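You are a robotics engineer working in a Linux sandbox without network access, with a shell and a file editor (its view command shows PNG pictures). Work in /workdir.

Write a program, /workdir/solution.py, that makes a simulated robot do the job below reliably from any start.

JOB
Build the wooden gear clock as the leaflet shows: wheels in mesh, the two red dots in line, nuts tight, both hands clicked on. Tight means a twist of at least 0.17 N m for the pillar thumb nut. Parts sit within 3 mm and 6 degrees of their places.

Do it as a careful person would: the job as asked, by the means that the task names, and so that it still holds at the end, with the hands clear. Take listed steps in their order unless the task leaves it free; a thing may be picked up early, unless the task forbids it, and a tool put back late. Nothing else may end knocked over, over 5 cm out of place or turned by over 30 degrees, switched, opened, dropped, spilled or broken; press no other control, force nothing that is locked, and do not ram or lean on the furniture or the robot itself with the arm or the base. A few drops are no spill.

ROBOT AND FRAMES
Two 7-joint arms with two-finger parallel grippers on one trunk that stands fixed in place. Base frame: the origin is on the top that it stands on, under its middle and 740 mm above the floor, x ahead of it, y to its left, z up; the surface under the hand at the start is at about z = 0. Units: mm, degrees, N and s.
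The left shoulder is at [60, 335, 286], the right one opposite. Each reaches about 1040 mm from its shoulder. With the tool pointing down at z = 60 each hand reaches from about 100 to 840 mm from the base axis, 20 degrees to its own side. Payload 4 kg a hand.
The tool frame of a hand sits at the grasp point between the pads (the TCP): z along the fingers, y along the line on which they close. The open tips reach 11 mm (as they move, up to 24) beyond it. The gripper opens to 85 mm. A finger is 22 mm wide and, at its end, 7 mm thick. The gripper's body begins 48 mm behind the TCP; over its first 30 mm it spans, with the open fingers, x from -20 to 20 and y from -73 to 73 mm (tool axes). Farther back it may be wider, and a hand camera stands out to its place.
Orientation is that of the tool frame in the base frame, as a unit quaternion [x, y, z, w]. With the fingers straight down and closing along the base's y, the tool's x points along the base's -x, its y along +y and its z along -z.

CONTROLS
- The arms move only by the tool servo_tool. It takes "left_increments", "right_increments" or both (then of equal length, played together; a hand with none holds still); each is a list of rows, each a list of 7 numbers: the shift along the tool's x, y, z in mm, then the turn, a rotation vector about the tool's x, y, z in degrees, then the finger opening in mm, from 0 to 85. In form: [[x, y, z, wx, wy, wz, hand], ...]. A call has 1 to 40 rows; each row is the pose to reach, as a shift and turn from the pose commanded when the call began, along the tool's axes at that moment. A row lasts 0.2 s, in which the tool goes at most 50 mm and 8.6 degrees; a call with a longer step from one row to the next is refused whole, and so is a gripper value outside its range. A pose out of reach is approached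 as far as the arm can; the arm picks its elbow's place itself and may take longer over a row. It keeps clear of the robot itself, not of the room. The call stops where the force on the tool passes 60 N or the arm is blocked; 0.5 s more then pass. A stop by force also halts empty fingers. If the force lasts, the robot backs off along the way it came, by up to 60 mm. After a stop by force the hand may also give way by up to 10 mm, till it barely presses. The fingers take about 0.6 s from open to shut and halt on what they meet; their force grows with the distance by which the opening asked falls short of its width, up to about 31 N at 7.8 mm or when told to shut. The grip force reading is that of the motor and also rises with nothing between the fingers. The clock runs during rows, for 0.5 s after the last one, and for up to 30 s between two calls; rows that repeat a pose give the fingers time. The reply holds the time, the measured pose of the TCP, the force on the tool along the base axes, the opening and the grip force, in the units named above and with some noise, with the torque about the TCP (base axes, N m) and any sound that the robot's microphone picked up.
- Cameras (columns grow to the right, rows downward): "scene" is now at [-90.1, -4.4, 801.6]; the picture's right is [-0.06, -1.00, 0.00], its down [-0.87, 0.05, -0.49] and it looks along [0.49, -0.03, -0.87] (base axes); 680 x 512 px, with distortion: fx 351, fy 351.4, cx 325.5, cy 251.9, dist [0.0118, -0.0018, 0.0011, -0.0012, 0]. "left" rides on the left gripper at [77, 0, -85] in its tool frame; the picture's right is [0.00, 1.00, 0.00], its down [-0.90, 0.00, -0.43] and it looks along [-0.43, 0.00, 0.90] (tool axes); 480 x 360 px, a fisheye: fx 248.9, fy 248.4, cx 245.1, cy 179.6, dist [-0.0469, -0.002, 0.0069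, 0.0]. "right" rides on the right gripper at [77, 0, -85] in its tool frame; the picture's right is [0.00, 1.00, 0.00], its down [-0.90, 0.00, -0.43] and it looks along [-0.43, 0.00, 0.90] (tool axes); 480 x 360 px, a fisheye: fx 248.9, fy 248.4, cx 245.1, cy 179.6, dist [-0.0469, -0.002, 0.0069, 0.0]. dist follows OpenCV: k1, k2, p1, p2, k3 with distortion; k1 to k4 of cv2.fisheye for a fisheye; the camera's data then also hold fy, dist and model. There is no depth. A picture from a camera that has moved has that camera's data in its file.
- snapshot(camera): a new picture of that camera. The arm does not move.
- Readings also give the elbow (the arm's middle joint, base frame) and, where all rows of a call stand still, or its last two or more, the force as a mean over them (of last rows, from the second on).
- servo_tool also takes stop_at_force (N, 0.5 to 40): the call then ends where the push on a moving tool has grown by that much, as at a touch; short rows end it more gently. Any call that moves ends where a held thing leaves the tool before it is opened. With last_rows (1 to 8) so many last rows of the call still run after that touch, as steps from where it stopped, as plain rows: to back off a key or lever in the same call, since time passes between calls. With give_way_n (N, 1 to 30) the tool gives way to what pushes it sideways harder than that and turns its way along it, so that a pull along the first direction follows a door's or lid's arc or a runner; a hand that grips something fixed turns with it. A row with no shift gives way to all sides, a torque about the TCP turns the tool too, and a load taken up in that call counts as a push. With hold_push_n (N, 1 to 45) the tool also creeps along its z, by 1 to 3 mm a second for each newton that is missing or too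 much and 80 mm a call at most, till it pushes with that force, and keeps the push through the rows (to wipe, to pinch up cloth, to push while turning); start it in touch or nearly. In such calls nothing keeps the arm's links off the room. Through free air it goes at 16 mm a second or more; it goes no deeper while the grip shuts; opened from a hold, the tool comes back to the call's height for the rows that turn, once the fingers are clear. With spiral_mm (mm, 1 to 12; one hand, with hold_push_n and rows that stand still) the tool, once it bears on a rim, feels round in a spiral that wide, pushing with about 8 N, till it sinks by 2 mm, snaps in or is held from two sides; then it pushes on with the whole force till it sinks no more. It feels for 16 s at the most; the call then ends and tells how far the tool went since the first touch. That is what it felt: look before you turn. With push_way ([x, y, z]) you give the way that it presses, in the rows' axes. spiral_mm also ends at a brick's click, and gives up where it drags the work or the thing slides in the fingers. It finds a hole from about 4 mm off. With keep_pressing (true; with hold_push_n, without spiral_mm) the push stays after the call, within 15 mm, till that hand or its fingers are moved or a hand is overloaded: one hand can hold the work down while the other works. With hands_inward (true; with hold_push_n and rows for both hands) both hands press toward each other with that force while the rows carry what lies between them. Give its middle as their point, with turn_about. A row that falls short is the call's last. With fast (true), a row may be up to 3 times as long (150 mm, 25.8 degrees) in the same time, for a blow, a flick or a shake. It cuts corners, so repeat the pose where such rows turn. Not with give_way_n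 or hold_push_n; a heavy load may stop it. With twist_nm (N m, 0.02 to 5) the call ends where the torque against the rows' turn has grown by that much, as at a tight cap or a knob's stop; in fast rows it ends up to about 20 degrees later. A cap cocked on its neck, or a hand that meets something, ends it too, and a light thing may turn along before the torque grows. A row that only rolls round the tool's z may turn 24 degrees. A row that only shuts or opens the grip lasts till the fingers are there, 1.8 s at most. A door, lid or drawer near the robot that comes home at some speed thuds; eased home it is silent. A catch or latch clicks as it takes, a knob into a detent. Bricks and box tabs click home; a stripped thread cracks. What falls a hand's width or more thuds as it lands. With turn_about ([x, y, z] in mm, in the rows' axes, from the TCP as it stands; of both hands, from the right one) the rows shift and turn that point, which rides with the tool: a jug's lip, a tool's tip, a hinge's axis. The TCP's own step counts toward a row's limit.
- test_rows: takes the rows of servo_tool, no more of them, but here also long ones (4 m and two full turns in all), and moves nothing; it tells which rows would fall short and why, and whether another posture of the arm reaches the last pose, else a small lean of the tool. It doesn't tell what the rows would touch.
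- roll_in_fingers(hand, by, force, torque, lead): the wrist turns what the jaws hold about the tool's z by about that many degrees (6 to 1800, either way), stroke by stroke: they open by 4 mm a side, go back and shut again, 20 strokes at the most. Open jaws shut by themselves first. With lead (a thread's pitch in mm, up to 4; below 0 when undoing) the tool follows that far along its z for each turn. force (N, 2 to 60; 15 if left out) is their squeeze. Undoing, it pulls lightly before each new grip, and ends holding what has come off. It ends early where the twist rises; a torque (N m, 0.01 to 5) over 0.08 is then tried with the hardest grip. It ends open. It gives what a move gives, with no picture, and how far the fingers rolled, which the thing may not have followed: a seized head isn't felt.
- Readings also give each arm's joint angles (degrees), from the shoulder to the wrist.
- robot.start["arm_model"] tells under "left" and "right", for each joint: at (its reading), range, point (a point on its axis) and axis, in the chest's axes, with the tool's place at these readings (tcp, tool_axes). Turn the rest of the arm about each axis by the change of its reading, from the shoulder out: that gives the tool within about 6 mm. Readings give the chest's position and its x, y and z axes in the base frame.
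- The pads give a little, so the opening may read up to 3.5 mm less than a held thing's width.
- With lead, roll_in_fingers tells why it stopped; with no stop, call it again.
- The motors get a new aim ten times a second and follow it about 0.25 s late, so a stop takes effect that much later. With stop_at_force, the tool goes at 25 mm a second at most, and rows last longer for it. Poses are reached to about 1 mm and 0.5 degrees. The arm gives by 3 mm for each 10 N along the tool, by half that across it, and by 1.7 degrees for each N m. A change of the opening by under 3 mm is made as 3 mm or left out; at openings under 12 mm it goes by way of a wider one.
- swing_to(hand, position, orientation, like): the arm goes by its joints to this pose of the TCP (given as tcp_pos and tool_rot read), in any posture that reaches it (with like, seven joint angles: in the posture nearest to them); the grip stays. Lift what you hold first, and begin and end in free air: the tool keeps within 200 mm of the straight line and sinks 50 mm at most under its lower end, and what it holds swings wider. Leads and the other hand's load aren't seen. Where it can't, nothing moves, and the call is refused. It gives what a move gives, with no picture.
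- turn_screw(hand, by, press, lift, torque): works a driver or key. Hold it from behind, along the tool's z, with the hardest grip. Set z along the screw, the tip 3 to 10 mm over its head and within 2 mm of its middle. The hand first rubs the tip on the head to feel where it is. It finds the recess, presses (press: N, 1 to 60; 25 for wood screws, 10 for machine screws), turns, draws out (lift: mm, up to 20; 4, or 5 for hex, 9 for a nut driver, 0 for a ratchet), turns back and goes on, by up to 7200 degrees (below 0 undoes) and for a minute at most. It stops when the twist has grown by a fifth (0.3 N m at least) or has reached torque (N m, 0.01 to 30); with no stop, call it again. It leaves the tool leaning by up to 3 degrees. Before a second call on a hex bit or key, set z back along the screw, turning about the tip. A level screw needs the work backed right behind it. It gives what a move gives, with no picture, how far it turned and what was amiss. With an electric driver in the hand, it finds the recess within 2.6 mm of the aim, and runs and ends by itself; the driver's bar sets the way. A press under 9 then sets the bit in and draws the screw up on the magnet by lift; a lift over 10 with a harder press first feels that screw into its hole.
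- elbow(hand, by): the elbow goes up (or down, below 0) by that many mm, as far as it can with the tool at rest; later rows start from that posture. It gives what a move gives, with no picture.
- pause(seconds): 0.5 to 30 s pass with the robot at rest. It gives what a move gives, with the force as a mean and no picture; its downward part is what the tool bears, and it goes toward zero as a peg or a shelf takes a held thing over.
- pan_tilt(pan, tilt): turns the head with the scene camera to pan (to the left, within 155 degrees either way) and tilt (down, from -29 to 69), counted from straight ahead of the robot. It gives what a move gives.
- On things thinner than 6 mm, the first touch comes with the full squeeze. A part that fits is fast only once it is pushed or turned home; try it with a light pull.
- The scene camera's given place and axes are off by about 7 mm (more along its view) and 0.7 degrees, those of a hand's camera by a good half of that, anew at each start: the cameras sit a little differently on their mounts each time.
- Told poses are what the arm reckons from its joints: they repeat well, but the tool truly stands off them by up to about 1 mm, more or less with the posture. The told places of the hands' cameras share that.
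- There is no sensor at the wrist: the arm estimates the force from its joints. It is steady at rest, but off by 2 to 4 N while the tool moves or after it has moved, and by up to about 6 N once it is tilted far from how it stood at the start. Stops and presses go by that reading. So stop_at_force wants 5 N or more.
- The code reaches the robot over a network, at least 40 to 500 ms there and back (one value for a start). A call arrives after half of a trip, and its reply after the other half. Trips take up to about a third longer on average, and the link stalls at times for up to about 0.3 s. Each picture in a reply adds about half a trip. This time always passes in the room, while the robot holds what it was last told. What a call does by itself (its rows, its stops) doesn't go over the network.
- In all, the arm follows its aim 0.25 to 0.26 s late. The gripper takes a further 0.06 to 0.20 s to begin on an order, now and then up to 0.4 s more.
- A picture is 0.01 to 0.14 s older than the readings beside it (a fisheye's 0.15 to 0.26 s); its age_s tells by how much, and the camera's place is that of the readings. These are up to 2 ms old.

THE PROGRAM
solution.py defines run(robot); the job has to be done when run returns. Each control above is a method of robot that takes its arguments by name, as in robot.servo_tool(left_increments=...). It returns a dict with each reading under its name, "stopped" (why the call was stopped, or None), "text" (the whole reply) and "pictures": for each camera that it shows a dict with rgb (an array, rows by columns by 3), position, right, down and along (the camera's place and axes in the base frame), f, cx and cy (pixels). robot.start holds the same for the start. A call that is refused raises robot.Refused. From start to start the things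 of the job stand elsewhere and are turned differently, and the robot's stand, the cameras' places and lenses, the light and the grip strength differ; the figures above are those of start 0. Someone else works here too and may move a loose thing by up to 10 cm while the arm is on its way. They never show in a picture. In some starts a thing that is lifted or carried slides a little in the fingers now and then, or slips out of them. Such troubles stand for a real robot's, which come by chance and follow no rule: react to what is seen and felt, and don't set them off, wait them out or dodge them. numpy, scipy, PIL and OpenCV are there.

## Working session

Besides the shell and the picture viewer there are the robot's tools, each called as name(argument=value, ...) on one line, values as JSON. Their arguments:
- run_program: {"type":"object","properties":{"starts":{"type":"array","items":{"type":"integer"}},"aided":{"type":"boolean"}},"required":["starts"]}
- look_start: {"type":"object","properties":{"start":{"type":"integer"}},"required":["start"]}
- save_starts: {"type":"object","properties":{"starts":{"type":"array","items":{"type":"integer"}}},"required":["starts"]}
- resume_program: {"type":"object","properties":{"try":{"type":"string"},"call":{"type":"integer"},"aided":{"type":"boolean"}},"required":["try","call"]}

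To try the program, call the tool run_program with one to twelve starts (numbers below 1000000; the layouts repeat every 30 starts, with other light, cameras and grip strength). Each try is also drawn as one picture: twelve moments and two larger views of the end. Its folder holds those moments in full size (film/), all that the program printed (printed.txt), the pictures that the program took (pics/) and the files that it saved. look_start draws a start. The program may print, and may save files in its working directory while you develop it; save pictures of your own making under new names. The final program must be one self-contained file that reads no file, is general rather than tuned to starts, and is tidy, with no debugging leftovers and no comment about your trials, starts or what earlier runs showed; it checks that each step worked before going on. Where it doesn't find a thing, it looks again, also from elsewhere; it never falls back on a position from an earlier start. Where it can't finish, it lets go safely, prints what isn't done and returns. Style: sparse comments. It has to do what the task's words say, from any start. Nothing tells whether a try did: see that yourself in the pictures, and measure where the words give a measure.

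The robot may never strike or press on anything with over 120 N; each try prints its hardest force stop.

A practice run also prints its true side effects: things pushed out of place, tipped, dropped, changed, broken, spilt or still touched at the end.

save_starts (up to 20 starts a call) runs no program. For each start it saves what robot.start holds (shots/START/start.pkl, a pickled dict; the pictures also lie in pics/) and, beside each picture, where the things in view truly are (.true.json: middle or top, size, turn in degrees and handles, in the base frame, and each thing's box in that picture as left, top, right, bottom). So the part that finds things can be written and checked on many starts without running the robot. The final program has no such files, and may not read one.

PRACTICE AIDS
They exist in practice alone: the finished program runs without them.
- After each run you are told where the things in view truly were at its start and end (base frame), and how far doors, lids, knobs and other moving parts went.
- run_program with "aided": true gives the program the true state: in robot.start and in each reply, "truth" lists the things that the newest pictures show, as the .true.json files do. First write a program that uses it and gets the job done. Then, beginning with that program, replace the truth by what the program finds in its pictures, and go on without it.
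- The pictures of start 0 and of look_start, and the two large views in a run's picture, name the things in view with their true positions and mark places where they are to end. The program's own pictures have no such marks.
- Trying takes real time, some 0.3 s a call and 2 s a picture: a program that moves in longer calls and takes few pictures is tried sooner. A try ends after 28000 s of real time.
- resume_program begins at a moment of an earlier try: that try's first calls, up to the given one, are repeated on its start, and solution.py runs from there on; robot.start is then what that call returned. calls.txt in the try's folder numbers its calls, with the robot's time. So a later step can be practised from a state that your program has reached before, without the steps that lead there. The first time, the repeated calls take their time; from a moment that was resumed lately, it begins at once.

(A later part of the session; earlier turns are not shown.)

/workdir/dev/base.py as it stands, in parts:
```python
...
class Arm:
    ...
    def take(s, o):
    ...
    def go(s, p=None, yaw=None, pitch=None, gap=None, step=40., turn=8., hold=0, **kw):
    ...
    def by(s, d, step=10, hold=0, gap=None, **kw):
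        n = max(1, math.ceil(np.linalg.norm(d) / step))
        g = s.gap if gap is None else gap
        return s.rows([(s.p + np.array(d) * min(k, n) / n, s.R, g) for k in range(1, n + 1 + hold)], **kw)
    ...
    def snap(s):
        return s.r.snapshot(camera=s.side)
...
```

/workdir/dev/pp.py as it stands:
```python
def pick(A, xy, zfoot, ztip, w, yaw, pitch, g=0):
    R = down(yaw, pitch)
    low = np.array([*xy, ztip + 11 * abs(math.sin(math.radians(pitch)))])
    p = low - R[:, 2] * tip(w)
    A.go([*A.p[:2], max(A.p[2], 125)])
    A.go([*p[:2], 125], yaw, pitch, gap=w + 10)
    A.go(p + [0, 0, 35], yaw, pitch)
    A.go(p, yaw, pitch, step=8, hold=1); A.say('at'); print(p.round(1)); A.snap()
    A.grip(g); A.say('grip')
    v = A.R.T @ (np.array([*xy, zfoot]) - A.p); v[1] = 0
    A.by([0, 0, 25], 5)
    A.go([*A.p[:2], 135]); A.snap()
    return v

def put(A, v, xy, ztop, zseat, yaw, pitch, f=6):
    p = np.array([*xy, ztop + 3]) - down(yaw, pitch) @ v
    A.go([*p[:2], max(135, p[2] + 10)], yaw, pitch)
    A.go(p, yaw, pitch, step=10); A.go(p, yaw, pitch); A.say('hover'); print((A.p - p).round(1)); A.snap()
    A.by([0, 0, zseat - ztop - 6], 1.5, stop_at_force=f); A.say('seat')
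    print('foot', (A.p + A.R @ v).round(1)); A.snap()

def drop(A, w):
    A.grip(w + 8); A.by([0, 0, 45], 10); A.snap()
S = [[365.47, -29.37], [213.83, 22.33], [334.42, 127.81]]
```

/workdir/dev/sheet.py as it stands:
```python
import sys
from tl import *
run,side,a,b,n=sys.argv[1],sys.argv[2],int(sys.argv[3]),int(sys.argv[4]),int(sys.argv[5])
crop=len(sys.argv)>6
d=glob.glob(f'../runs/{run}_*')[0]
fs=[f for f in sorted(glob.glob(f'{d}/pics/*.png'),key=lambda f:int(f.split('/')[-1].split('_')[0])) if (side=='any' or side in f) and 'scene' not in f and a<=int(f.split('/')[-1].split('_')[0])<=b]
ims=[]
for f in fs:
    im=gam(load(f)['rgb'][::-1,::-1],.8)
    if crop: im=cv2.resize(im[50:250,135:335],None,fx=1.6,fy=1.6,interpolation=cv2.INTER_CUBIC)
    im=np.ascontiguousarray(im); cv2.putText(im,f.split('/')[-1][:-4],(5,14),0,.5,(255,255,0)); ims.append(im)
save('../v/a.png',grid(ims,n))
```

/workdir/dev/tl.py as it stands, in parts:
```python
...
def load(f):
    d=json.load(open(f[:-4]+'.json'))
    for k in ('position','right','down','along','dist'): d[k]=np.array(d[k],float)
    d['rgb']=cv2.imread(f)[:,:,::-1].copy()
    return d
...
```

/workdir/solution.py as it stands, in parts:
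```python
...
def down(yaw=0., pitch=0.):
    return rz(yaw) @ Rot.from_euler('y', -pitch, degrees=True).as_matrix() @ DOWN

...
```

resume_program(try="011_start0", call=249, aided=true)

```text
start 0: the program ran to its end; ended at 513 s after 48 calls; force stops 0; side effects: gc nut0 is still touched; picture: runs/012_start0/film.png
truly, at the start (base frame, mm): walnut back plate middle [304.0, 41.0, 35.0], turned -94.0 degrees; brass arbor pin middle [290.0, 259.0, 30.0], turned 39.0 degrees; cannon pinion middle [392.0, 240.0, 44.0], turned -91.0 degrees; minute wheel middle [282.0, 352.0, 30.0], turned -91.0 degrees; hour wheel middle [404.0, 349.0, 38.0], turned -91.0 degrees; chapter ring middle [403.0, -225.0, 23.0], turned -90.0 degrees; ring pillar middle [221.0, -156.0, 24.0], turned 38.0 degrees; ring pillar middle [248.0, -205.0, 27.0], turned -90.0 degrees; ring pillar middle [248.0, -285.0, 27.0], turned -90.0 degrees; pillar thumb nut middle [265.0, -170.0, 18.0], turned 178.0 degrees; pillar thumb nut middle [248.0, -245.0, 21.0], turned -90.0 degrees; pillar thumb nut middle [237.0, -373.0, 6.0], turned 92.0 degrees; short black pointer middle [388.0, -199.0, 23.0], turned -90.0 degrees; long black pointer middle [404.0, -251.0, 23.0], turned -90.0 degrees; gear clock leaflet middle [593.0, 129.0, 133.0], turned -88.0 degrees; chapter ring board middle [363.0, -225.0, 12.0], turned -90.0 degrees
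truly, at the end (base frame, mm): walnut back plate middle [304.0, 42.0, 35.0], turned -94.0 degrees; brass arbor pin middle [265.0, 87.0, 41.0], turned -9.0 degrees; cannon pinion middle [304.0, 42.0, 59.0], turned -87.0 degrees; minute wheel middle [265.0, 87.0, 43.0], turned -116.0 degrees; hour wheel middle [305.0, 41.0, 60.0], turned -91.0 degrees; chapter ring middle [305.0, 42.0, 58.0], turned -95.0 degrees; ring pillar middle [335.0, 129.0, 43.0], turned 18.0 degrees; ring pillar middle [214.0, 25.0, 43.0], turned -100.0 degrees; ring pillar middle [364.0, -28.0, 43.0], turned -86.0 degrees; pillar thumb nut middle [365.0, -28.0, 66.0], turned 170.0 degrees; pillar thumb nut middle [248.0, -245.0, 21.0], turned -90.0 degrees; pillar thumb nut middle [237.0, -373.0, 6.0], turned 92.0 degrees; short black pointer middle [388.0, -199.0, 23.0], turned -90.0 degrees; long black pointer middle [404.0, -251.0, 23.0], turned -90.0 degrees; chapter ring board middle [363.0, -225.0, 12.0], turned -90.0 degrees; gear clock leaflet middle [593.0, 129.0, 133.0], turned -88.0 degrees
, -172.0)] None []
yaw -176.7 Tz -0.24 F [ 0.7  3.2 -1.5] 21.9 [('walnut b', [304.0, 42.0, 35.0], -94.0), ('pillar t', [365.0, -28.0, 66.0], -176.0)] None []
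yaw -180.6 Tz -0.13 F [ 0.6  3.3 -1.1] 21.9 [('walnut b', [304.0, 42.0, 35.0], -94.0), ('pillar t', [365.0, -28.0, 66.0], -178.0)] None []
yaw -184.6 Tz -0.17 F [ 0.1  3.1 -1.1] 21.6 [('walnut b', [304.0, 42.0, 35.0], -94.0), ('pillar t', [365.0, -28.0, 66.0], -178.0)] None []
yaw -188.9 Tz -0.23 F [ 0.2  2.8 -1.6] 21.6 [('walnut b', [304.0, 42.0, 35.0], -94.0), ('pillar t', [365.0, -28.0, 66.0], -178.0)] None []
yaw -193.0 Tz -0.28 F [-1.3  4.3 -1.6] 21.3 [('walnut b', [304.0, 42.0, 35.0], -94.0), ('pillar t', [365.0, -28.0, 66.0], -178.0)] None []
yaw -196.9 Tz -0.34 F [ 0.1  3.2 -2.3] 20.7 [('walnut b', [304.0, 42.0, 35.0], -94.0), ('pillar t', [365.0, -28.0, 66.0], -178.0)] None []
yaw -200.6 Tz -0.02 F [-0.2  3.4 -2. ] 20.4 [('walnut b', [304.0, 42.0, 35.0], -94.0), ('pillar t', [365.0, -28.0, 66.0], -178.0)] None []
yaw -204.5 Tz -0.01 F [-0.1  3.4 -2.3] 20.4 [('walnut b', [304.0, 42.0, 35.0], -94.0), ('pillar t', [365.0, -28.0, 66.0], 179.0)] None []
yaw -208.5 Tz -0.07 F [ 0.3  3.4 -1.4] 20.4 [('walnut b', [304.0, 42.0, 35.0], -94.0), ('pillar t', [365.0, -28.0, 66.0], 176.0)] None []
yaw -212.6 Tz -0.02 F [-0.1  2.3 -1.7] 20.4 [('walnut b', [304.0, 42.0, 35.0], -94.0), ('pillar t', [365.0, -28.0, 66.0], 172.0)] None []
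yaw -216.2 Tz 0.22 F [-0.3 -0.3 -1.4] 20.7 [('walnut b', [304.0, 42.0, 35.0], -94.0), ('pillar t', [365.0, -28.0, 66.0], 170.0)] None []
yaw -220.3 Tz 0.11 F [-1.7  0.9 -0.4] 21.3 [('walnut b', [304.0, 42.0, 35.0], -94.0), ('pillar t', [365.0, -28.0, 66.0], 170.0)] None []
yaw -224.5 Tz 0.02 F [-0.5  0.2 -1.9] 21.6 [('walnut b', [304.0, 42.0, 35.0], -94.0), ('pillar t', [365.0, -28.0, 66.0], 170.0)] None []
yaw -228.7 Tz 0.06 F [-0.7 -1.   0. ] 21.6 [('walnut b', [304.0, 42.0, 35.0], -94.0), ('pillar t', [365.0, -28.0, 66.0], 170.0)] None []
yaw -232.8 Tz -0.05 F [-1.1 -0.5  0.3] 21.9 [('walnut b', [304.0, 42.0, 35.0], -94.0), ('pillar t', [365.0, -28.0, 66.0], 170.0)] None []
yaw -236.7 Tz -0.15 F [-1.7  0.4  0.1] 21.9 [('walnut b', [304.0, 42.0, 35.0], -94.0), ('pillar t', [365.0, -28.0, 66.0], 170.0)] None []
yaw -240.9 Tz -0.18 F [0.  0.4 0.2] 21.9 [('walnut b', [304.0, 42.0, 35.0], -94.0), ('pillar t', [365.0, -28.0, 66.0], 170.0)] None []
yaw -244.9 Tz -0.22 F [0.  0.3 0.1] 21.6 [('walnut b', [304.0, 42.0, 35.0], -94.0), ('pillar t', [365.0, -28.0, 66.0], 170.0)] None []
```

```bash
cd /workdir/dev && head -9 ../runs/012_start0/printed.txt | cut -c1-200; cat > e9.py <<'EOF'
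def tr(R):
    T = R.snap()['truth']
    return [(t['name'][:8], t['centre'], t['yaw']) for t in T if ('nut' in t['name'] and t['centre'][2] > 50) or 'plate' in t['name']]
def run(robot):
    L, R = Arm(robot, 'left'), Arm(robot, 'right')
    R.yaw -= 360
    for tq in (0.05, 0.1, 0.15, 0.2, 0.25, 0.3, 0.35, 0.4, 0.5, 0.6, 0.8):
        o = robot.roll_in_fingers(hand='right', by=90, force=15, torque=tq, lead=1.0)
        R.take(o); print(tq, o['time'], R.p, round(R.yaw), o['fingers rolled'], o['strokes'], o['stopped'], tr(R), [l for l in R.o['text'].split('\n') if 'sound' in l or 'hear' in l])
EOF
cat base.py pp.py e9.py > ../solution.py
```

```text
 right 473.0 [364.5 -28.8  87.4] y-180.1 p0.0 F [1.5 2.  0. ] T [-0.42  0.19 -0.21] g 32.7 0.1 J [ 46  33   3 108  -3  40 -42]
 right 474.2 [364.6 -29.   87.6] y-180.1 p0.0 F [1.2 1.8 0.1] T [-0.47  0.11 -0.18] g 21.9 30.8 J [ 46  33   3 108  -3  40 -42]
yaw -175.1 Tz -0.22 F [ 1.3  2.1 -0.2] 21.9 [('walnut b', [304.0, 42.0, 35.0], -94.0), ('pillar t', [365.0, -28.0, 66.0], -175.0)] None []
yaw -169.8 Tz -0.19 F [ 0.6  2.9 -0.6] 21.9 [('walnut b', [304.0, 42.0, 35.0], -94.0), ('pillar t', [365.0, -28.0, 66.0], -169.0)] None []
yaw -165.2 Tz -0.11 F [-0.2  2.2 -0.6] 21.9 [('walnut b', [304.0, 42.0, 35.0], -94.0), ('pillar t', [365.0, -28.0, 66.0], -165.0)] None []
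yaw -168.9 Tz -0.21 F [ 0.3  2.1 -0.5] 21.9 [('walnut b', [304.0, 42.0, 35.0], -94.0), ('pillar t', [365.0, -28.0, 66.0], -168.0)] None []
yaw -172.7 Tz -0.12 F [ 1.1  3.8 -0.4] 21.9 [('walnut b', [304.0, 42.0, 35.0], -94.0), ('pillar t', [365.0, -28.0, 66.0], -172.0)] None []
yaw -176.7 Tz -0.24 F [ 0.7  3.2 -1.5] 21.9 [('walnut b', [304.0, 42.0, 35.0], -94.0), ('pillar t', [365.0, -28.0, 66.0], -176.0)] None []
yaw -180.6 Tz -0.13 F [ 0.6  3.3 -1.1] 21.9 [('walnut b', [304.0, 42.0, 35.0], -94.0), ('pillar t', [365.0, -28.0, 66.0], -178.0)] None []
```

resume_program(try="011_start0", call=249, aided=true)

```text
start 0: the program ran to its end; ended at 620 s after 22 calls; force stops 0; side effects: none; picture: runs/013_start0/film.png
truly, at the start (base frame, mm): walnut back plate middle [304.0, 41.0, 35.0], turned -94.0 degrees; brass arbor pin middle [290.0, 259.0, 30.0], turned 39.0 degrees; cannon pinion middle [392.0, 240.0, 44.0], turned -91.0 degrees; minute wheel middle [282.0, 352.0, 30.0], turned -91.0 degrees; hour wheel middle [404.0, 349.0, 38.0], turned -91.0 degrees; chapter ring middle [403.0, -225.0, 23.0], turned -90.0 degrees; ring pillar middle [221.0, -156.0, 24.0], turned 38.0 degrees; ring pillar middle [248.0, -205.0, 27.0], turned -90.0 degrees; ring pillar middle [248.0, -285.0, 27.0], turned -90.0 degrees; pillar thumb nut middle [265.0, -170.0, 18.0], turned 178.0 degrees; pillar thumb nut middle [248.0, -245.0, 21.0], turned -90.0 degrees; pillar thumb nut middle [237.0, -373.0, 6.0], turned 92.0 degrees; short black pointer middle [388.0, -199.0, 23.0], turned -90.0 degrees; long black pointer middle [404.0, -251.0, 23.0], turned -90.0 degrees; gear clock leaflet middle [593.0, 129.0, 133.0], turned -88.0 degrees; chapter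 ring board middle [363.0, -225.0, 12.0], turned -90.0 degrees
truly, at the end (base frame, mm): walnut back plate middle [305.0, 43.0, 35.0], turned -100.0 degrees; brass arbor pin middle [270.0, 92.0, 41.0], turned -15.0 degrees; cannon pinion middle [304.0, 43.0, 59.0], turned -92.0 degrees; minute wheel middle [270.0, 92.0, 43.0], turned -122.0 degrees; hour wheel middle [305.0, 42.0, 60.0], turned -96.0 degrees; chapter ring middle [305.0, 43.0, 58.0], turned -100.0 degrees; ring pillar middle [344.0, 126.0, 43.0], turned 12.0 degrees; ring pillar middle [213.0, 35.0, 43.0], turned -106.0 degrees; ring pillar middle [358.0, -33.0, 43.0], turned -92.0 degrees; pillar thumb nut middle [358.0, -33.0, 66.0], turned 163.0 degrees; pillar thumb nut middle [248.0, -245.0, 21.0], turned -90.0 degrees; pillar thumb nut middle [237.0, -373.0, 6.0], turned 92.0 degrees; short black pointer middle [388.0, -199.0, 23.0], turned -90.0 degrees; long black pointer middle [404.0, -251.0, 23.0], turned -90.0 degrees; chapter ring board middle [363.0, -225.0, 12.0], turned -90.0 degrees; gear clock leaflet middle [593.0, 129.0, 133.0], turned -88.0 degrees
0.05 482.5 [364.5 -29.5  87.6] -181 0.0 2 the twist at the wrist rose to the torque asked for [('walnut b', [304.0, 42.0, 35.0], -94.0), ('pillar t', [365.0, -28.0, 66.0], -173.0)] []
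0.1 494.5 [364.4 -29.5  87.6] -201 11.0 2 the twist at the wrist rose to the torque asked for [('walnut b', [304.0, 42.0, 35.0], -94.0), ('pillar t', [365.0, -28.0, 66.0], -178.0)] []
0.15 506.1 [364.5 -29.5  87.5] -204 2.0 2 the twist at the wrist rose to the torque asked for [('walnut b', [304.0, 42.0, 35.0], -94.0), ('pillar t', [365.0, -28.0, 66.0], 178.0)] []
0.2 517.3 [364.3 -29.4  87.4] -207 1.0 2 the twist at the wrist rose to the torque asked for [('walnut b', [304.0, 42.0, 35.0], -94.0), ('pillar t', [365.0, -28.0, 66.0], 175.0)] []
0.25 528.6 [364.3 -29.3  87.3] -212 2.0 2 the twist at the wrist rose to the torque asked for [('walnut b', [304.0, 42.0, 35.0], -94.0), ('pillar t', [365.0, -28.0, 66.0], 170.0)] []
0.3 540.2 [364.4 -29.4  87.3] -215 1.0 2 the twist at the wrist rose to the torque asked for [('walnut b', [304.0, 42.0, 35.0], -94.0), ('pillar t', [365.0, -28.0, 66.0], 170.0)] []
0.35 548.6 [364.1 -29.1  87.2] -305 90.0 2 None [('walnut b', [304.0, 42.0, 35.0], -95.0), ('pillar t', [364.0, -29.0, 66.0], 169.0)] []
0.4 563.2 [362.8 -30.4  87.2] -336 90.0 2 None [('walnut b', [304.0, 42.0, 35.0], -97.0), ('pillar t', [362.0, -31.0, 66.0], 167.0)] []
0.5 584.9 [361.8 -31.4  87.3] -306 90.0 2 None [('walnut b', [305.0, 42.0, 35.0], -97.0), ('pillar t', [362.0, -31.0, 66.0], 166.0)] []
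0.6 599.5 [360.4 -30.7  87.1] -335 90.0 2 None [('walnut b', [304.0, 42.0, 35.0], -100.0), ('pillar t', [357.0, -33.0, 66.0], 163.0)] []
0.8 619.8 [358.4 -31.1  87.2] -305 90.0 2 None [('walnut b', [305.0, 43.0, 35.0], -100.0), ('pillar t', [358.0, -33.0, 66.0], 163.0)] []
```

```bash
cd /workdir
cd dev; cat > e10.py <<'EOF'
def tr(R):
    T = R.snap()['truth']
    return [(t['name'][:8], t['centre'], t['yaw'], t['tilt'], t['foot_top_z']) for t in T if ('pointer' in t['name'] and t['centre'][2] > 50)]
def run(robot):
    L, R = Arm(robot, 'left'), Arm(robot, 'right')
    R.yaw -= 360
    R.by([0, 0, 50])
    for xy, w, ztop, a in (([371.0, -200.2], 30, 77, 55), ([371.0, -251.7], 22, 85, -60)):
        v = pick(R, xy, 20, 20.7, w, -180, 0)
        put(R, v, [304.5, 40.3], ztop, ztop - 5, -184 + a, 0)
        for i in range(1, 9):
            R.take(robot.servo_tool(right_increments=[[0, 0, .75, 0, 0, 0, 0], [0, 0, 1.5, 0, 0, 0, 0]] + [[0, 0, 1.5, 0, 0, 0, 0]] * 2))
            print(i, (R.p + R.R @ v).round(1), R.F, R.g, tr(R), [l for l in R.o['text'].split('\n')[17:] if not l.startswith(('chest', 'head', 'right', 'left'))])
            if R.F[2] > 30: break
        R.take(robot.servo_tool(right_increments=[[0, 0, -R.F[2] * .3, 0, 0, 0, 0]]))
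        drop(R, w); print(tr(R))
    R.go([330, 41, 170], -30); R.snap()
EOF
cat base.py pp.py e10.py > ../solution.py
```

```text
(no output)
```

resume_program(try="011_start0", call=252, aided=true)

```text
start 0: the program ran to its end; ended at 568 s after 76 calls; force stops 0; side effects: none; picture: runs/014_start0/film.png
truly, at the start (base frame, mm): walnut back plate middle [304.0, 41.0, 35.0], turned -94.0 degrees; brass arbor pin middle [290.0, 259.0, 30.0], turned 39.0 degrees; cannon pinion middle [392.0, 240.0, 44.0], turned -91.0 degrees; minute wheel middle [282.0, 352.0, 30.0], turned -91.0 degrees; hour wheel middle [404.0, 349.0, 38.0], turned -91.0 degrees; chapter ring middle [403.0, -225.0, 23.0], turned -90.0 degrees; ring pillar middle [221.0, -156.0, 24.0], turned 38.0 degrees; ring pillar middle [248.0, -205.0, 27.0], turned -90.0 degrees; ring pillar middle [248.0, -285.0, 27.0], turned -90.0 degrees; pillar thumb nut middle [265.0, -170.0, 18.0], turned 178.0 degrees; pillar thumb nut middle [248.0, -245.0, 21.0], turned -90.0 degrees; pillar thumb nut middle [237.0, -373.0, 6.0], turned 92.0 degrees; short black pointer middle [388.0, -199.0, 23.0], turned -90.0 degrees; long black pointer middle [404.0, -251.0, 23.0], turned -90.0 degrees; gear clock leaflet middle [593.0, 129.0, 133.0], turned -88.0 degrees; chapter ring board middle [363.0, -225.0, 12.0], turned -90.0 degrees
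truly, at the end (base frame, mm): walnut back plate middle [305.0, 42.0, 35.0], turned -94.0 degrees; brass arbor pin middle [265.0, 87.0, 41.0], turned -9.0 degrees; cannon pinion middle [305.0, 42.0, 59.0], turned -87.0 degrees; minute wheel middle [265.0, 87.0, 43.0], turned -116.0 degrees; hour wheel middle [305.0, 41.0, 60.0], turned -91.0 degrees; chapter ring middle [305.0, 41.0, 58.0], turned -94.0 degrees; ring pillar middle [335.0, 129.0, 43.0], turned 18.0 degrees; ring pillar middle [214.0, 25.0, 43.0], turned -100.0 degrees; ring pillar middle [365.0, -28.0, 43.0], turned -86.0 degrees; pillar thumb nut middle [365.0, -29.0, 66.0], turned 171.0 degrees; pillar thumb nut middle [248.0, -245.0, 21.0], turned -90.0 degrees; pillar thumb nut middle [237.0, -373.0, 6.0], turned 92.0 degrees; short black pointer middle [315.0, 55.0, 74.0], turned -38.0 degrees; long black pointer middle [319.0, 12.0, 81.0], turned -155.0 degrees; gear clock leaflet middle [593.0, 129.0, 133.0], turned -88.0 degrees; wheel rack middle [343.0, 305.0, 13.0], turned -91.0 degrees
1.9  68.5] [ 0.3  1.5 13.6] 30.9 [('short bl', [315.0, 55.0, 74.0], -38.0, 0, [71.0, 77.0])] []
8 [305.1  42.   66.5] [ 1.2  1.6 12.2] 30.9 [('short bl', [315.0, 55.0, 74.0], -38.0, 0, [71.0, 77.0])] []
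[('short bl', [315.0, 55.0, 74.0], -38.0, 0, [71.0, 77.0])]
at right 531.0 [ 371.  -251.7   44.3] y-180.0 p-0.2 F [ 0.8  2.5 -0.3] T [-0.55  0.13 -0.1 ] g 32.4 0.0 J [ 16  30   3 130  -5  20  -9]
[ 371.  -251.7   44.5]
grip right 532.4 [ 371.1 -251.7   44.7] y-180.0 p-0.2 F [ 0.8  2.3 -0.6] T [-0.55  0.08 -0.12] g 21.3 30.8 J [ 17  30   4 130  -4  20 -10]
hover right 540.3 [305.3  40.1 112.7] y-244.0 p0.3 F [ 0.3  1.9 -0.4] T [-0.38 -0.07 -0.13] g 21.3 31.0 J [  75   33   28  104  -21   48 -101]
[ 0.7 -0.   0. ]
seat right 542.5 [305.   40.1 108.9] y-244.0 p0.3 F [ 1.1  1.4 -0.2] T [-0.32  0.16 -0.07] g 21.3 31.0 J [  75   34   28  104  -21   47 -101] stopped in row 7 (right hand): the force on the tool changed by as much as was asked; the commanded pose now lies on the row's line, as far along as the tool got
foot [304.9  40.4  84.2]
1 [304.8  40.3  84.1] [0.5 1.1 2.2] 21.3 [('short bl', [315.0, 55.0, 74.0], -38.0, 0, [71.0, 77.0]), ('long bla', [320.0, 12.0, 87.0], -154.0, 1, [83.0, 91.0])] []
2 [304.8  40.5  84.1] [0.  0.2 6.5] 21.3 [('short bl', [315.0, 55.0, 74.0], -38.0, 0, [71.0, 77.0]), ('long bla', [320.0, 13.0, 87.0], -154.0, 1, [83.0, 91.0])] []
3 [304.9  40.5  83.9] [-0.2 -0.5  8.4] 21.3 [('short bl', [315.0, 55.0, 74.0], -38.0, 0, [71.0, 77.0]), ('long bla', [320.0, 13.0, 87.0], -154.0, 0, [84.0, 91.0])] []
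4 [305.2  40.8  83.7] [-0.5 -0.5  9.9] 21.3 [('short bl', [315.0, 55.0, 74.0], -38.0, 0, [71.0, 77.0]), ('long bla', [320.0, 13.0, 87.0], -154.0, 1, [84.0, 90.0])] []
5 [305.1  40.8  82.8] [-0.5 -1.8 12.4] 21.3 [('short bl', [315.0, 55.0, 74.0], -38.0, 0, [71.0, 77.0]), ('long bla', [320.0, 13.0, 87.0], -154.0, 3, [83.0, 92.0])] []
6 [305.3  40.9  82.2] [-1.3 -1.  13.7] 21.6 [('short bl', [315.0, 55.0, 74.0], -38.0, 0, [71.0, 77.0]), ('long bla', [320.0, 13.0, 88.0], -154.0, 5, [82.0, 93.0])] []
7 [305.   40.9  79.4] [-1.4 -0.6 11. ] 21.3 [('short bl', [315.0, 55.0, 74.0], -38.0, 0, [71.0, 77.0]), ('long bla', [320.0, 13.0, 88.0], -154.0, 4, [82.0, 93.0])] []
8 [305.1  41.1  79. ] [-1.5 -1.1 12.3] 21.3 [('short bl', [315.0, 55.0, 74.0], -38.0, 0, [71.0, 77.0]), ('long bla', [320.0, 13.0, 88.0], -154.0, 4, [82.0, 93.0])] []
[('short bl', [315.0, 55.0, 74.0], -38.0, 0, [71.0, 77.0]), ('long bla', [319.0, 12.0, 81.0], -155.0, 4, [74.0, 89.0])]
```

```bash
cd /workdir/dev; cut -c1-260 ../runs/014_start0/printed.txt | head -16; python3 sheet.py 014 right 1 900 9 c;  python3 -c "
import cv2
im=cv2.imread('../v/a.png'); cv2.imwrite('../v/a.png',cv2.resize(im,None,fx=.66,fy=.66,interpolation=cv2.INTER_AREA))"
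```

```text
at right 493.3 [ 370.9 -200.4   44.5] y-180.1 p0.0 F [ 1.7  2.9 -1.3] T [-0.54  0.27  0.1 ] g 40.5 0.0 J [ 25  31   4 127  -6  22 -17]
[ 371.  -200.2   44. ]
grip right 494.8 [ 371.  -200.4   44.5] y-180.1 p0.0 F [ 1.7  3.  -1.1] T [-0.56  0.27  0.09] g 30.9 31.0 J [ 25  31   4 127  -6  22 -17]
hover right 503.1 [304.7  40.3 104.2] y-128.8 p0.4 F [ 1.1  1.4 -0.6] T [-0.31  0.2  -0.05] g 30.9 30.9 J [ 50  33 -10 103   7  45 -12]
[ 0.2 -0.  -0.3]
seat right 505.9 [304.3  40.6  96.7] y-129.1 p0.3 F [0.7 2.3 0.4] T [-0.47  0.07 -0.05] g 30.9 31.1 J [ 50  34 -10 104   7  43 -12] stopped in row 8 (right hand): the force on the tool changed by as much as was asked; the commanded pose now lies on the row's l
foot [304.2  40.5  72.2]
1 [304.6  40.9  72. ] [0.8 2.  3.9] 30.9 [('short bl', [315.0, 55.0, 75.0], -38.0, 0, [72.0, 78.0])] []
2 [304.8  40.8  71.8] [0.6 2.4 5.7] 30.9 [('short bl', [315.0, 54.0, 75.0], -38.0, 0, [72.0, 78.0])] []
3 [304.8  41.1  71.7] [0.5 1.8 7.4] 30.9 [('short bl', [315.0, 55.0, 75.0], -38.0, 0, [72.0, 78.0])] []
4 [304.9  40.9  70.9] [-0.2  2.  10.1] 30.9 [('short bl', [315.0, 55.0, 74.0], -38.0, 1, [70.0, 77.0])] ['heard: snap']
5 [304.8  41.2  70.9] [ 0.6  1.6 11.9] 30.9 [('short bl', [315.0, 55.0, 74.0], -38.0, 0, [71.0, 77.0])] []
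6 [304.7  41.7  69.7] [ 0.4  1.3 13.3] 30.9 [('short bl', [315.0, 55.0, 74.0], -38.0, 0, [71.0, 77.0])] []
7 [305.1  41.9  68.5] [ 0.3  1.5 13.6] 30.9 [('short bl', [315.0, 55.0, 74.0], -38.0, 0, [71.0, 77.0])] []
8 [305.1  42.   66.5] [ 1.2  1.6 12.2] 30.9 [('short bl', [315.0, 55.0, 74.0], -38.0, 0, [71.0, 77.0])] []
[('short bl', [315.0, 55.0, 74.0], -38.0, 0, [71.0, 77.0])]
```

View /workdir/v/a.png

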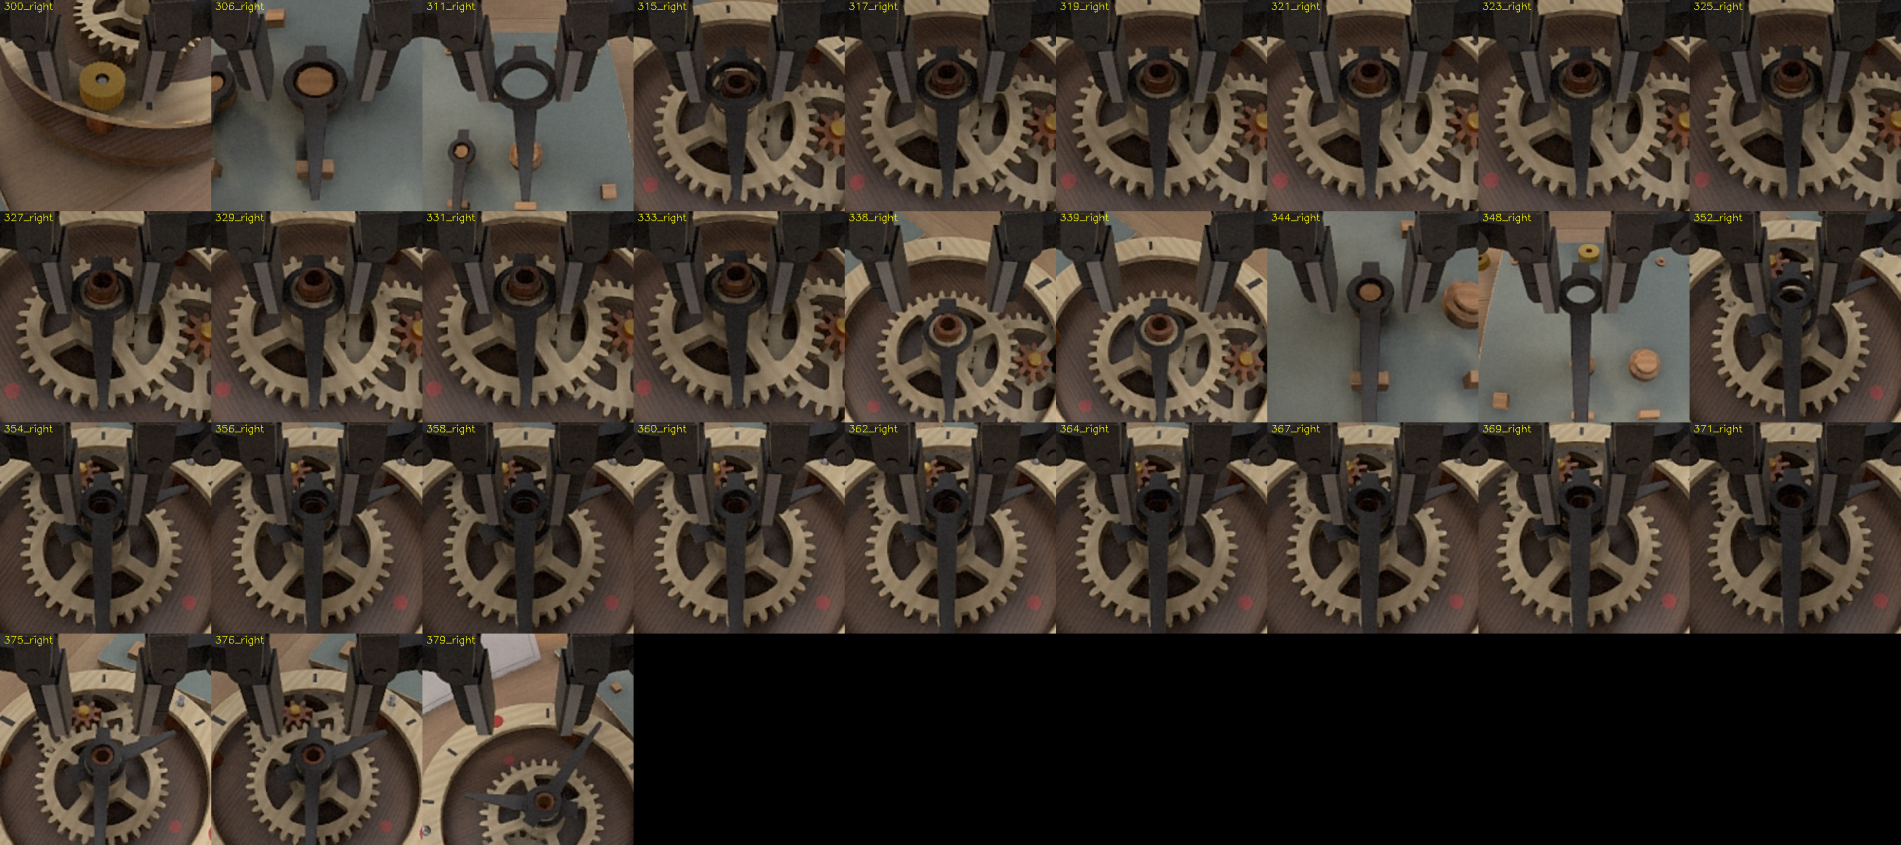

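```bash
cd /workdir
cd dev; python3 -c "
import pickle
for s in range(30):
    st=pickle.load(open(f'../shots/{s}/start.pkl','rb')); p=st['pictures']
    print(s,st['left_tool_rot'][1],st['right_tool_rot'][1],st['right_tcp_pos'],[round(j) for j in st['right_joint angles']],[round(j) for j in st['left_joint angles']],p['scene']['f'],p['left']['f'],p['right']['f'],p['left']['rgb'].shape[:2],p['scene']['rgb'].shape[:2])
" | cut -c1-170
cat > head.py <<'EOF'
"""Builds the wooden gear clock with two arms, guided by the cameras and by touch."""
import math
from dataclasses import dataclass, replace

import cv2
import numpy as np
from scipy.ndimage import gaussian_filter1d
from scipy.spatial.transform import Rotation

UP = np.array([0., 0., 1.])


class Trouble(Exception):
    """A step did not work as expected."""


def wrap(angle, period=360.):
    return (angle + period / 2) % period - period / 2


def heading(angle):
    a = np.radians(angle)
    return np.stack([np.cos(a), np.sin(a), 0 * a], -1)


def bearing(vector):
    return math.degrees(math.atan2(vector[1], vector[0]))


def apart(a, b):
    return math.hypot(a[0] - b[0], a[1] - b[1])


def unit(v):
    return v / (np.linalg.norm(v, axis=-1, keepdims=True) + 1e-12)


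def at_height(point, z):
    return np.array([point[0], point[1], z], float)


def turn(vector):
    """Rotation matrix of a rotation vector in degrees."""
    return cv2.Rodrigues(np.radians(np.asarray(vector, float)))[0]


def turn_vector(matrix):
    return Rotation.from_matrix(matrix).as_rotvec(degrees=True)


EOF
cat > motion.py <<'EOF'
# ---------------------------------------------------------------- arms

CAMERA_PLACE = np.array([77., 0., -85.])
WRIST_BACK = 310.
REACH = (258., 705.)


def tool_axes(yaw, pitch=0.):
    """Fingers down with the camera behind the heading `yaw`; pitch swings the tips toward that heading."""
    return turn([0, 0, yaw]) @ turn([0, 180 - pitch, 0])


def tip_reach(gap):
    """How far the finger tips stand beyond the TCP at this opening."""
    return math.sqrt(57.15 ** 2 - (gap / 2 - 6) ** 2) - 33.15


class Hand:
    def __init__(self, robot, side):
        self.robot, self.side = robot, side
        self.sign = 1 if side == 'left' else -1
        start = robot.start
        self.shoulder = np.array(start['chest position']) + start['arm_model'][side]['point'][1]
        self.mount = np.zeros(6)
        self.calibrated = False
        self.sounds = []
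        self.read(start)
        self.aim = self.pos, self.axes
        self.opening = min(85., self.gap)

    def read(self, reply):
        self.pos = np.array(reply[self.side + '_tcp_pos'], float)
        self.axes = Rotation.from_quat(reply[self.side + '_tool_rot']).as_matrix()
        self.force = np.array(reply[self.side + '_ft_force'], float)
        self.gap = reply[self.side + '_finger_gap']
        self.joints = reply[self.side + '_joint angles']
        self.stopped = reply['stopped']
        self.sounds += [line for line in reply['text'].splitlines() if line.startswith('heard')]

    def wrist(self, pos, yaw, pitch):
        return pos - WRIST_BACK * tool_axes(yaw, pitch)[:, 2] - self.shoulder

    @property
    def pitch(self):
        axes = self.aim[1]
        return math.degrees(math.atan2(axes[:, 2] @ np.cross(axes[:, 1], UP), -axes[2, 2]))

    @property
    def yaw(self):
        """The tool's heading, counted on through the range of the last joint."""
        pos, axes = self.aim
        rolled = self.joints[6] + self.joints[4] * math.cos(math.radians(self.joints[5]))
        rough = bearing(pos - WRIST_BACK * axes[:, 2] - self.shoulder) + self.sign * (180 - rolled)
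        return rough + wrap(bearing(axes[:, 1]) - 90 - rough)

    def reaches(self, pos, yaw, pitch):
        wrist = self.wrist(pos, yaw, pitch)
        if not (REACH[0] < np.linalg.norm(wrist) < REACH[1] and 20 < self.sign * (yaw - bearing(wrist)) < 340):
            return False
        camera = pos + tool_axes(yaw, pitch) @ CAMERA_PLACE
        return apart(camera, self.shoulder) > 92 and apart(pos, self.shoulder) > 70 and math.hypot(*wrist[:2]) > 200

    def play(self, poses, gap=None, **options):
        """Runs through (position, axes) poses and keeps track of where the arm is now aimed."""
        self.opening = self.opening if gap is None else gap
        start, axes = self.aim
        rows = [[*map(float, axes.T @ (p - start)), *map(float, turn_vector(axes.T @ r)), float(self.opening)]
                for p, r in poses]
        self.read(self.robot.servo_tool(**{self.side + '_increments': rows}, **options))
        pos, axes = poses[-1]
        if self.stopped:
            way = unit(pos - start)
            pos = start + way * (way @ (self.pos - start))
        shift, twist = self.pos - pos, turn_vector(self.axes @ axes.T)
        lost = np.linalg.norm(shift) > 1.8 or np.linalg.norm(twist) > 1.1 or 'hold_push_n' in options
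        share = 1. if lost else .2
        self.aim = pos + share * shift, turn(share * twist) @ axes

    def line(self, pos, yaw=None, pitch=None, step=30., rest=0, **options):
        """A short straight move, `step` mm a row."""
        start, axes = self.aim
        goal = tool_axes(self.yaw if yaw is None else yaw, self.pitch if pitch is None else pitch)
        twist = turn_vector(goal @ axes.T)
        n = max(1, math.ceil(np.linalg.norm(pos - start) / step), math.ceil(np.linalg.norm(twist) / 8))
        n = min(n, 40 - rest)
        shares = [k / n for k in range(1, n + 1)] + [1] * rest
        self.play([(start + t * (pos - start), turn(t * twist) @ axes) for t in shares], **options)

    def shift(self, by, **options):
        self.line(self.aim[0] + by, **options)

    def set_gap(self, gap):
        self.play([self.aim], gap=gap)

    def route(self, pos, yaw, pitch, via):
        """Poses up to the height `via`, across with the wrist kept off the shoulder, and down."""
        start, yaw0, pitch0 = self.aim[0], self.yaw, self.pitch
        first, last = at_height(start, max(start[2], via)), at_height(pos, max(pos[2], via))
        wrist0, wrist1 = self.wrist(first, yaw0, pitch0), self.wrist(last, yaw, pitch)
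        nearest = min(REACH[0] + 10, np.linalg.norm(wrist0), np.linalg.norm(wrist1))
        narrowest = min(220, math.hypot(*wrist0[:2]), math.hypot(*wrist1[:2]))
        roll0, roll1 = yaw0 - bearing(wrist0), yaw - bearing(wrist1)
        shares = np.linspace(0, 1, 81)[1:]
        dense = [(start + t * (first - start), yaw0, pitch0) for t in shares[3::4]]
        for t in shares:
            wrist, lean = wrist0 + t * (wrist1 - wrist0), pitch0 + t * (pitch - pitch0)
            wrist[2] = first[2] + t * (last[2] - first[2]) + WRIST_BACK * math.cos(math.radians(lean)) - self.shoulder[2]
            least = max(narrowest, math.sqrt(max(0., nearest ** 2 - wrist[2] ** 2)))
            wrist[:2] *= max(1., least / math.hypot(*wrist[:2]))
            way = bearing(wrist) + roll0 + t * (roll1 - roll0)
            dense.append((self.shoulder + wrist + WRIST_BACK * tool_axes(way, lean)[:, 2], way, lean))
        dense += [(last + t * (pos - last), yaw, pitch) for t in shares[3::4]]
        poses, kept = [], (start, yaw0, pitch0)
        for i, (here, ahead) in enumerate(zip(dense, dense[1:])):
            far = np.linalg.norm(ahead[0] - kept[0]) > 42 or math.hypot(ahead[1] - kept[1], ahead[2] - kept[2]) > 7.9
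            corner = i in (19, 99) and np.linalg.norm(here[0] - kept[0]) > 5
            if far or corner:
                kept = here
                poses.append((here[0], tool_axes(here[1], here[2])))
        return poses + [(pos, tool_axes(yaw, pitch))]

    def travel(self, pos, yaw, pitch, via=0., gap=None):
        """A move through free air."""
        for attempt in range(4):
            poses = self.route(pos, yaw, pitch, via)
            calls = math.ceil(len(poses) / 20) if abs(yaw - self.yaw) > 165 else math.ceil(len(poses) / 40)
            for part in np.array_split(np.arange(len(poses)), calls):
                self.play([poses[i] for i in part], gap=gap)
                if self.stopped or np.linalg.norm(self.pos - poses[part[-1]][0]) > 8:
                    break
            if np.linalg.norm(self.pos - pos) < 3 and np.linalg.norm(turn_vector(self.axes.T @ poses[-1][1])) < 1.5:
                return
            if self.stopped and 'force' in self.stopped:
                break
        raise Trouble(f'the {self.side} arm did not get to {pos.round()}')

    def postures(self, point, offset, pitches, yaws=None):
        """All reachable (pos, yaw, pitch) that bring the tool's point `offset` to `point`."""
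        middle = bearing(point - self.shoulder) + self.sign * 180
        yaws = self.yaw + np.arange(-180, 180, 7.5) if yaws is None else yaws
        for pitch in pitches:
            for yaw in yaws:
                yaw = middle + wrap(yaw - middle)
                pos = point - tool_axes(yaw, pitch) @ offset
                if self.reaches(pos, yaw, pitch):
                    yield pos, yaw, pitch


EOF
cat > e11.py <<'EOF'
def view(H, point, dist, pitches=(0, -10, -20, -30, -40, 10), yaws=None, ray=-12., via=140):
    a = math.radians(25.5 + ray)
    off = CAMERA_PLACE + dist * np.array([-math.sin(a), 0, math.cos(a)])
    c = list(H.postures(np.array(point, float), off, pitches, yaws))
    if not c:
        print('none', point); return
    pos, yaw, pitch = min(c, key=lambda q: abs(q[1] - H.yaw) + 6 * abs(q[2]))
    try:
        H.travel(pos, yaw, pitch, via=via)
    except Trouble as e:
        print(e, yaw, pitch, H.pos, H.joints, H.stopped)
    H.robot.snapshot(camera=H.side)

def run(robot):
    import json
    T = robot.start['truth']; json.dump(T, open('truth.json', 'w'))
    g = lambda n: [np.array(t['centre']) for t in T if t['name'] == n]
    L, R = Hand(robot, 'left'), Hand(robot, 'right')
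    c = g('walnut back plate')[0]; c[2] = 31
    for H, O in ((L, R), (R, L)):
        O.travel(np.array([330., O.sign * 470, 300]), O.sign * 70, 0)
        az = bearing(c - H.shoulder)
        for rel, pitch, d in ((45, 0, 290), (45, -24, 215), (125, 0, 205), (205, 0, 205), (125, 12, 230)):
            view(H, c, d, [pitch], [az + H.sign * rel])
        if H is L:
            view(H, (g('minute wheel')[0] + g('cannon pinion')[0]) / 2, 300)
            names = ['cannon pinion', 'hour wheel', 'minute wheel', 'brass arbor pin']
        else:
            view(H, g('chapter ring')[0], 250)
            view(H, g('chapter ring')[0] - [165, 40, 0], 280)
            names = ['ring pillar', 'pillar thumb nut']
        for n in names:
            for p in g(n)[-2:]:
                view(H, p, 175, ray=0., via=110)
EOF
cat head.py motion.py e11.py > ../solution.py
```

```text
0 1.0 1.0 [415.7, -196.1, 322.5] [-24, 18, -60, 91, 16, 80, 142] [2, 16, -29, 91, 8, 76, 149] 351.0 248.9 248.9 (360, 480) (512, 680)
1 1.0 1.0 [459.3, -290.4, 292.8] [-43, 38, -86, 92, 38, 86, 136] [12, 24, -28, 85, 11, 74, 139] 333.9 248.9 248.9 (360, 480) (512, 680)
2 1.0 1.0 [367.3, -81.2, 350.1] [27, 12, -15, 85, 3, 83, 138] [33, 27, 61, 84, -23, 82, -152] 269.4 248.9 248.9 (360, 480) (512, 680)
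3 1.0 1.0 [424.2, -339.2, 273.4] [120, -45, 79, 104, 44, 88, 132] [16, 36, -24, 63, 14, 84, 142] 270.8 248.9 248.9 (360, 480) (512, 680)
4 1.0 1.0 [419.4, -466.1, 269.1] [22, 17, 56, 101, -15, 70, -142] [38, 34, -12, 50, 6, 97, 133] 358.6 248.9 248.9 (360, 480) (512, 680)
5 1.0 1.0 [210.7, -634.7, 318.5] [-79, 6, -17, 99, 2, 76, -118] [45, 31, 7, 53, -4, 96, 141] 267.8 248.9 248.9 (360, 480) (512, 680)
6 1.0 1.0 [480.3, -544.9, 260.8] [-4, 27, 36, 85, -16, 74, -138] [36, 28, -4, 60, 2, 93, 141] 327.4 248.9 248.9 (360, 480) (512, 680)
7 1.0 1.0 [416.6, -349.5, 289.2] [117, -42, 78, 103, 41, 88, 136] [11, 35, -31, 65, 17, 84, 141] 355.9 248.9 248.9 (360, 480) (512, 680)
8 1.0 1.0 [474.2, -602.7, 283.2] [-16, 28, 30, 77, -14, 79, -135] [33, 45, -12, 45, 8, 91, 139] 281.9 248.9 248.9 (360, 480) (512, 680)
9 1.0 1.0 [445.7, -111.8, 317.1] [8, 22, -32, 81, 12, 80, 140] [133, -37, 93, 80, 37, 96, 146] 293.6 248.9 248.9 (360, 480) (512, 680)
10 1.0 1.0 [478.2, -350.5, 278.1] [42, 26, 67, 94, -24, 77, -151] [13, 22, -25, 83, 9, 77, 142] 327.6 248.9 248.9 (360, 480) (512, 680)
11 1.0 1.0 [426.7, -171.0, 260.0] [-10, 21, -46, 97, 16, 69, 140] [-44, 35, -77, 97, 35, 77, 140] 284.3 248.9 248.9 (360, 480) (512, 680)
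12 1.0 1.0 [471.5, -491.3, 258.7] [10, 24, 46, 91, -18, 72, -141] [37, 28, -2, 60, 1, 93, 141] 342.4 248.9 248.9 (360, 480) (512, 680)
13 1.0 1.0 [421.9, -182.3, 343.7] [-12, 16, -46, 86, 12, 83, 146] [8, 22, -29, 89, 11, 72, 142] 301.9 248.9 248.9 (360, 480) (512, 680)
14 1.0 1.0 [419.2, -422.5, 344.1] [39, 13, 68, 92, -12, 83, -151] [40, 29, 0, 57, 0, 94, 140] 322.5 248.9 248.9 (360, 480) (512, 680)
15 1.0 1.0 [433.6, -153.3, 312.6] [-4, 19, -41, 87, 13, 78, 142] [129, -24, 87, 93, 24, 88, 137] 272.1 248.9 248.9 (360, 480) (512, 680)
16 1.0 1.0 [392.6, -375.5, 304.4] [109, -40, 73, 104, 38, 90, 140] [32, 44, -12, 46, 8, 90, 139] 327.1 248.9 248.9 (360, 480) (512, 680)
17 1.0 1.0 [449.9, -95.8, 285.3] [12, 24, -29, 84, 12, 76, 139] [-36, 26, -66, 88, 24, 82, 149] 277.0 248.9 248.9 (360, 480) (512, 680)
18 1.0 1.0 [438.0, -540.8, 329.5] [-3, 18, 37, 83, -11, 82, -140] [37, 34, -14, 49, 8, 97, 132] 318.3 248.9 248.9 (360, 480) (512, 680)
19 1.0 1.0 [378.2, -479.2, 325.1] [0, 6, 29, 98, -3, 77, -151] [40, 31, -2, 54, 1, 95, 138] 270.6 248.9 248.9 (360, 480) (512, 680)
20 1.0 1.0 [427.5, -169.9, 346.4] [-10, 17, -46, 84, 12, 84, 144] [-7, 19, -42, 92, 13, 74, 143] 298.7 248.9 248.9 (360, 480) (512, 680)
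21 1.0 1.0 [470.4, -354.8, 301.6] [46, 26, 74, 92, -25, 81, -149] [17, 11, -25, 86, 5, 84, 138] 274.8 248.9 248.9 (360, 480) (512, 680)
22 1.0 1.0 [437.7, -322.0, 303.7] [-52, 39, -93, 94, 39, 88, 137] [20, 23, -20, 72, 8, 86, 141] 273.2 248.9 248.9 (360, 480) (512, 680)
23 1.0 1.0 [434.4, -406.5, 262.8] [44, 29, 83, 102, -30, 76, -134] [10, 35, -30, 68, 17, 81, 141] 270.4 248.9 248.9 (360, 480) (512, 680)
24 1.0 1.0 [370.7, -271.5, 352.0] [118, -30, 72, 99, 29, 91, 132] [21, 22, -19, 69, 7, 89, 142] 288.5 248.9 248.9 (360, 480) (512, 680)
25 1.0 1.0 [423.0, -553.0, 315.4] [-9, 17, 31, 86, -9, 79, -139] [52, 37, 18, 44, -11, 100, 140] 319.5 248.9 248.9 (360, 480) (512, 680)
26 1.0 1.0 [374.1, -267.5, 344.9] [119, -31, 73, 100, 29, 90, 131] [7, 21, -31, 85, 11, 76, 142] 337.7 248.9 248.9 (360, 480) (512, 680)
27 1.0 1.0 [453.1, -372.3, 302.3] [43, 21, 69, 94, -20, 78, -152] [24, 24, -17, 66, 7, 91, 140] 308.6 248.9 248.9 (360, 480) (512, 680)
28 1.0 1.0 [409.7, -508.5, 338.2] [0, 12, 35, 89, -7, 81, -145] [37, 28, -3, 59, 2, 93, 140] 343.1 248.9 248.9 (360, 480) (512, 680)
29 1.0 1.0 [454.2, -298.2, 306.3] [-45, 37, -87, 91, 37, 88, 138] [25, 13, -18, 84, 4, 83, 136] 337.3 248.9 248.9 (360, 480) (512, 680)
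```

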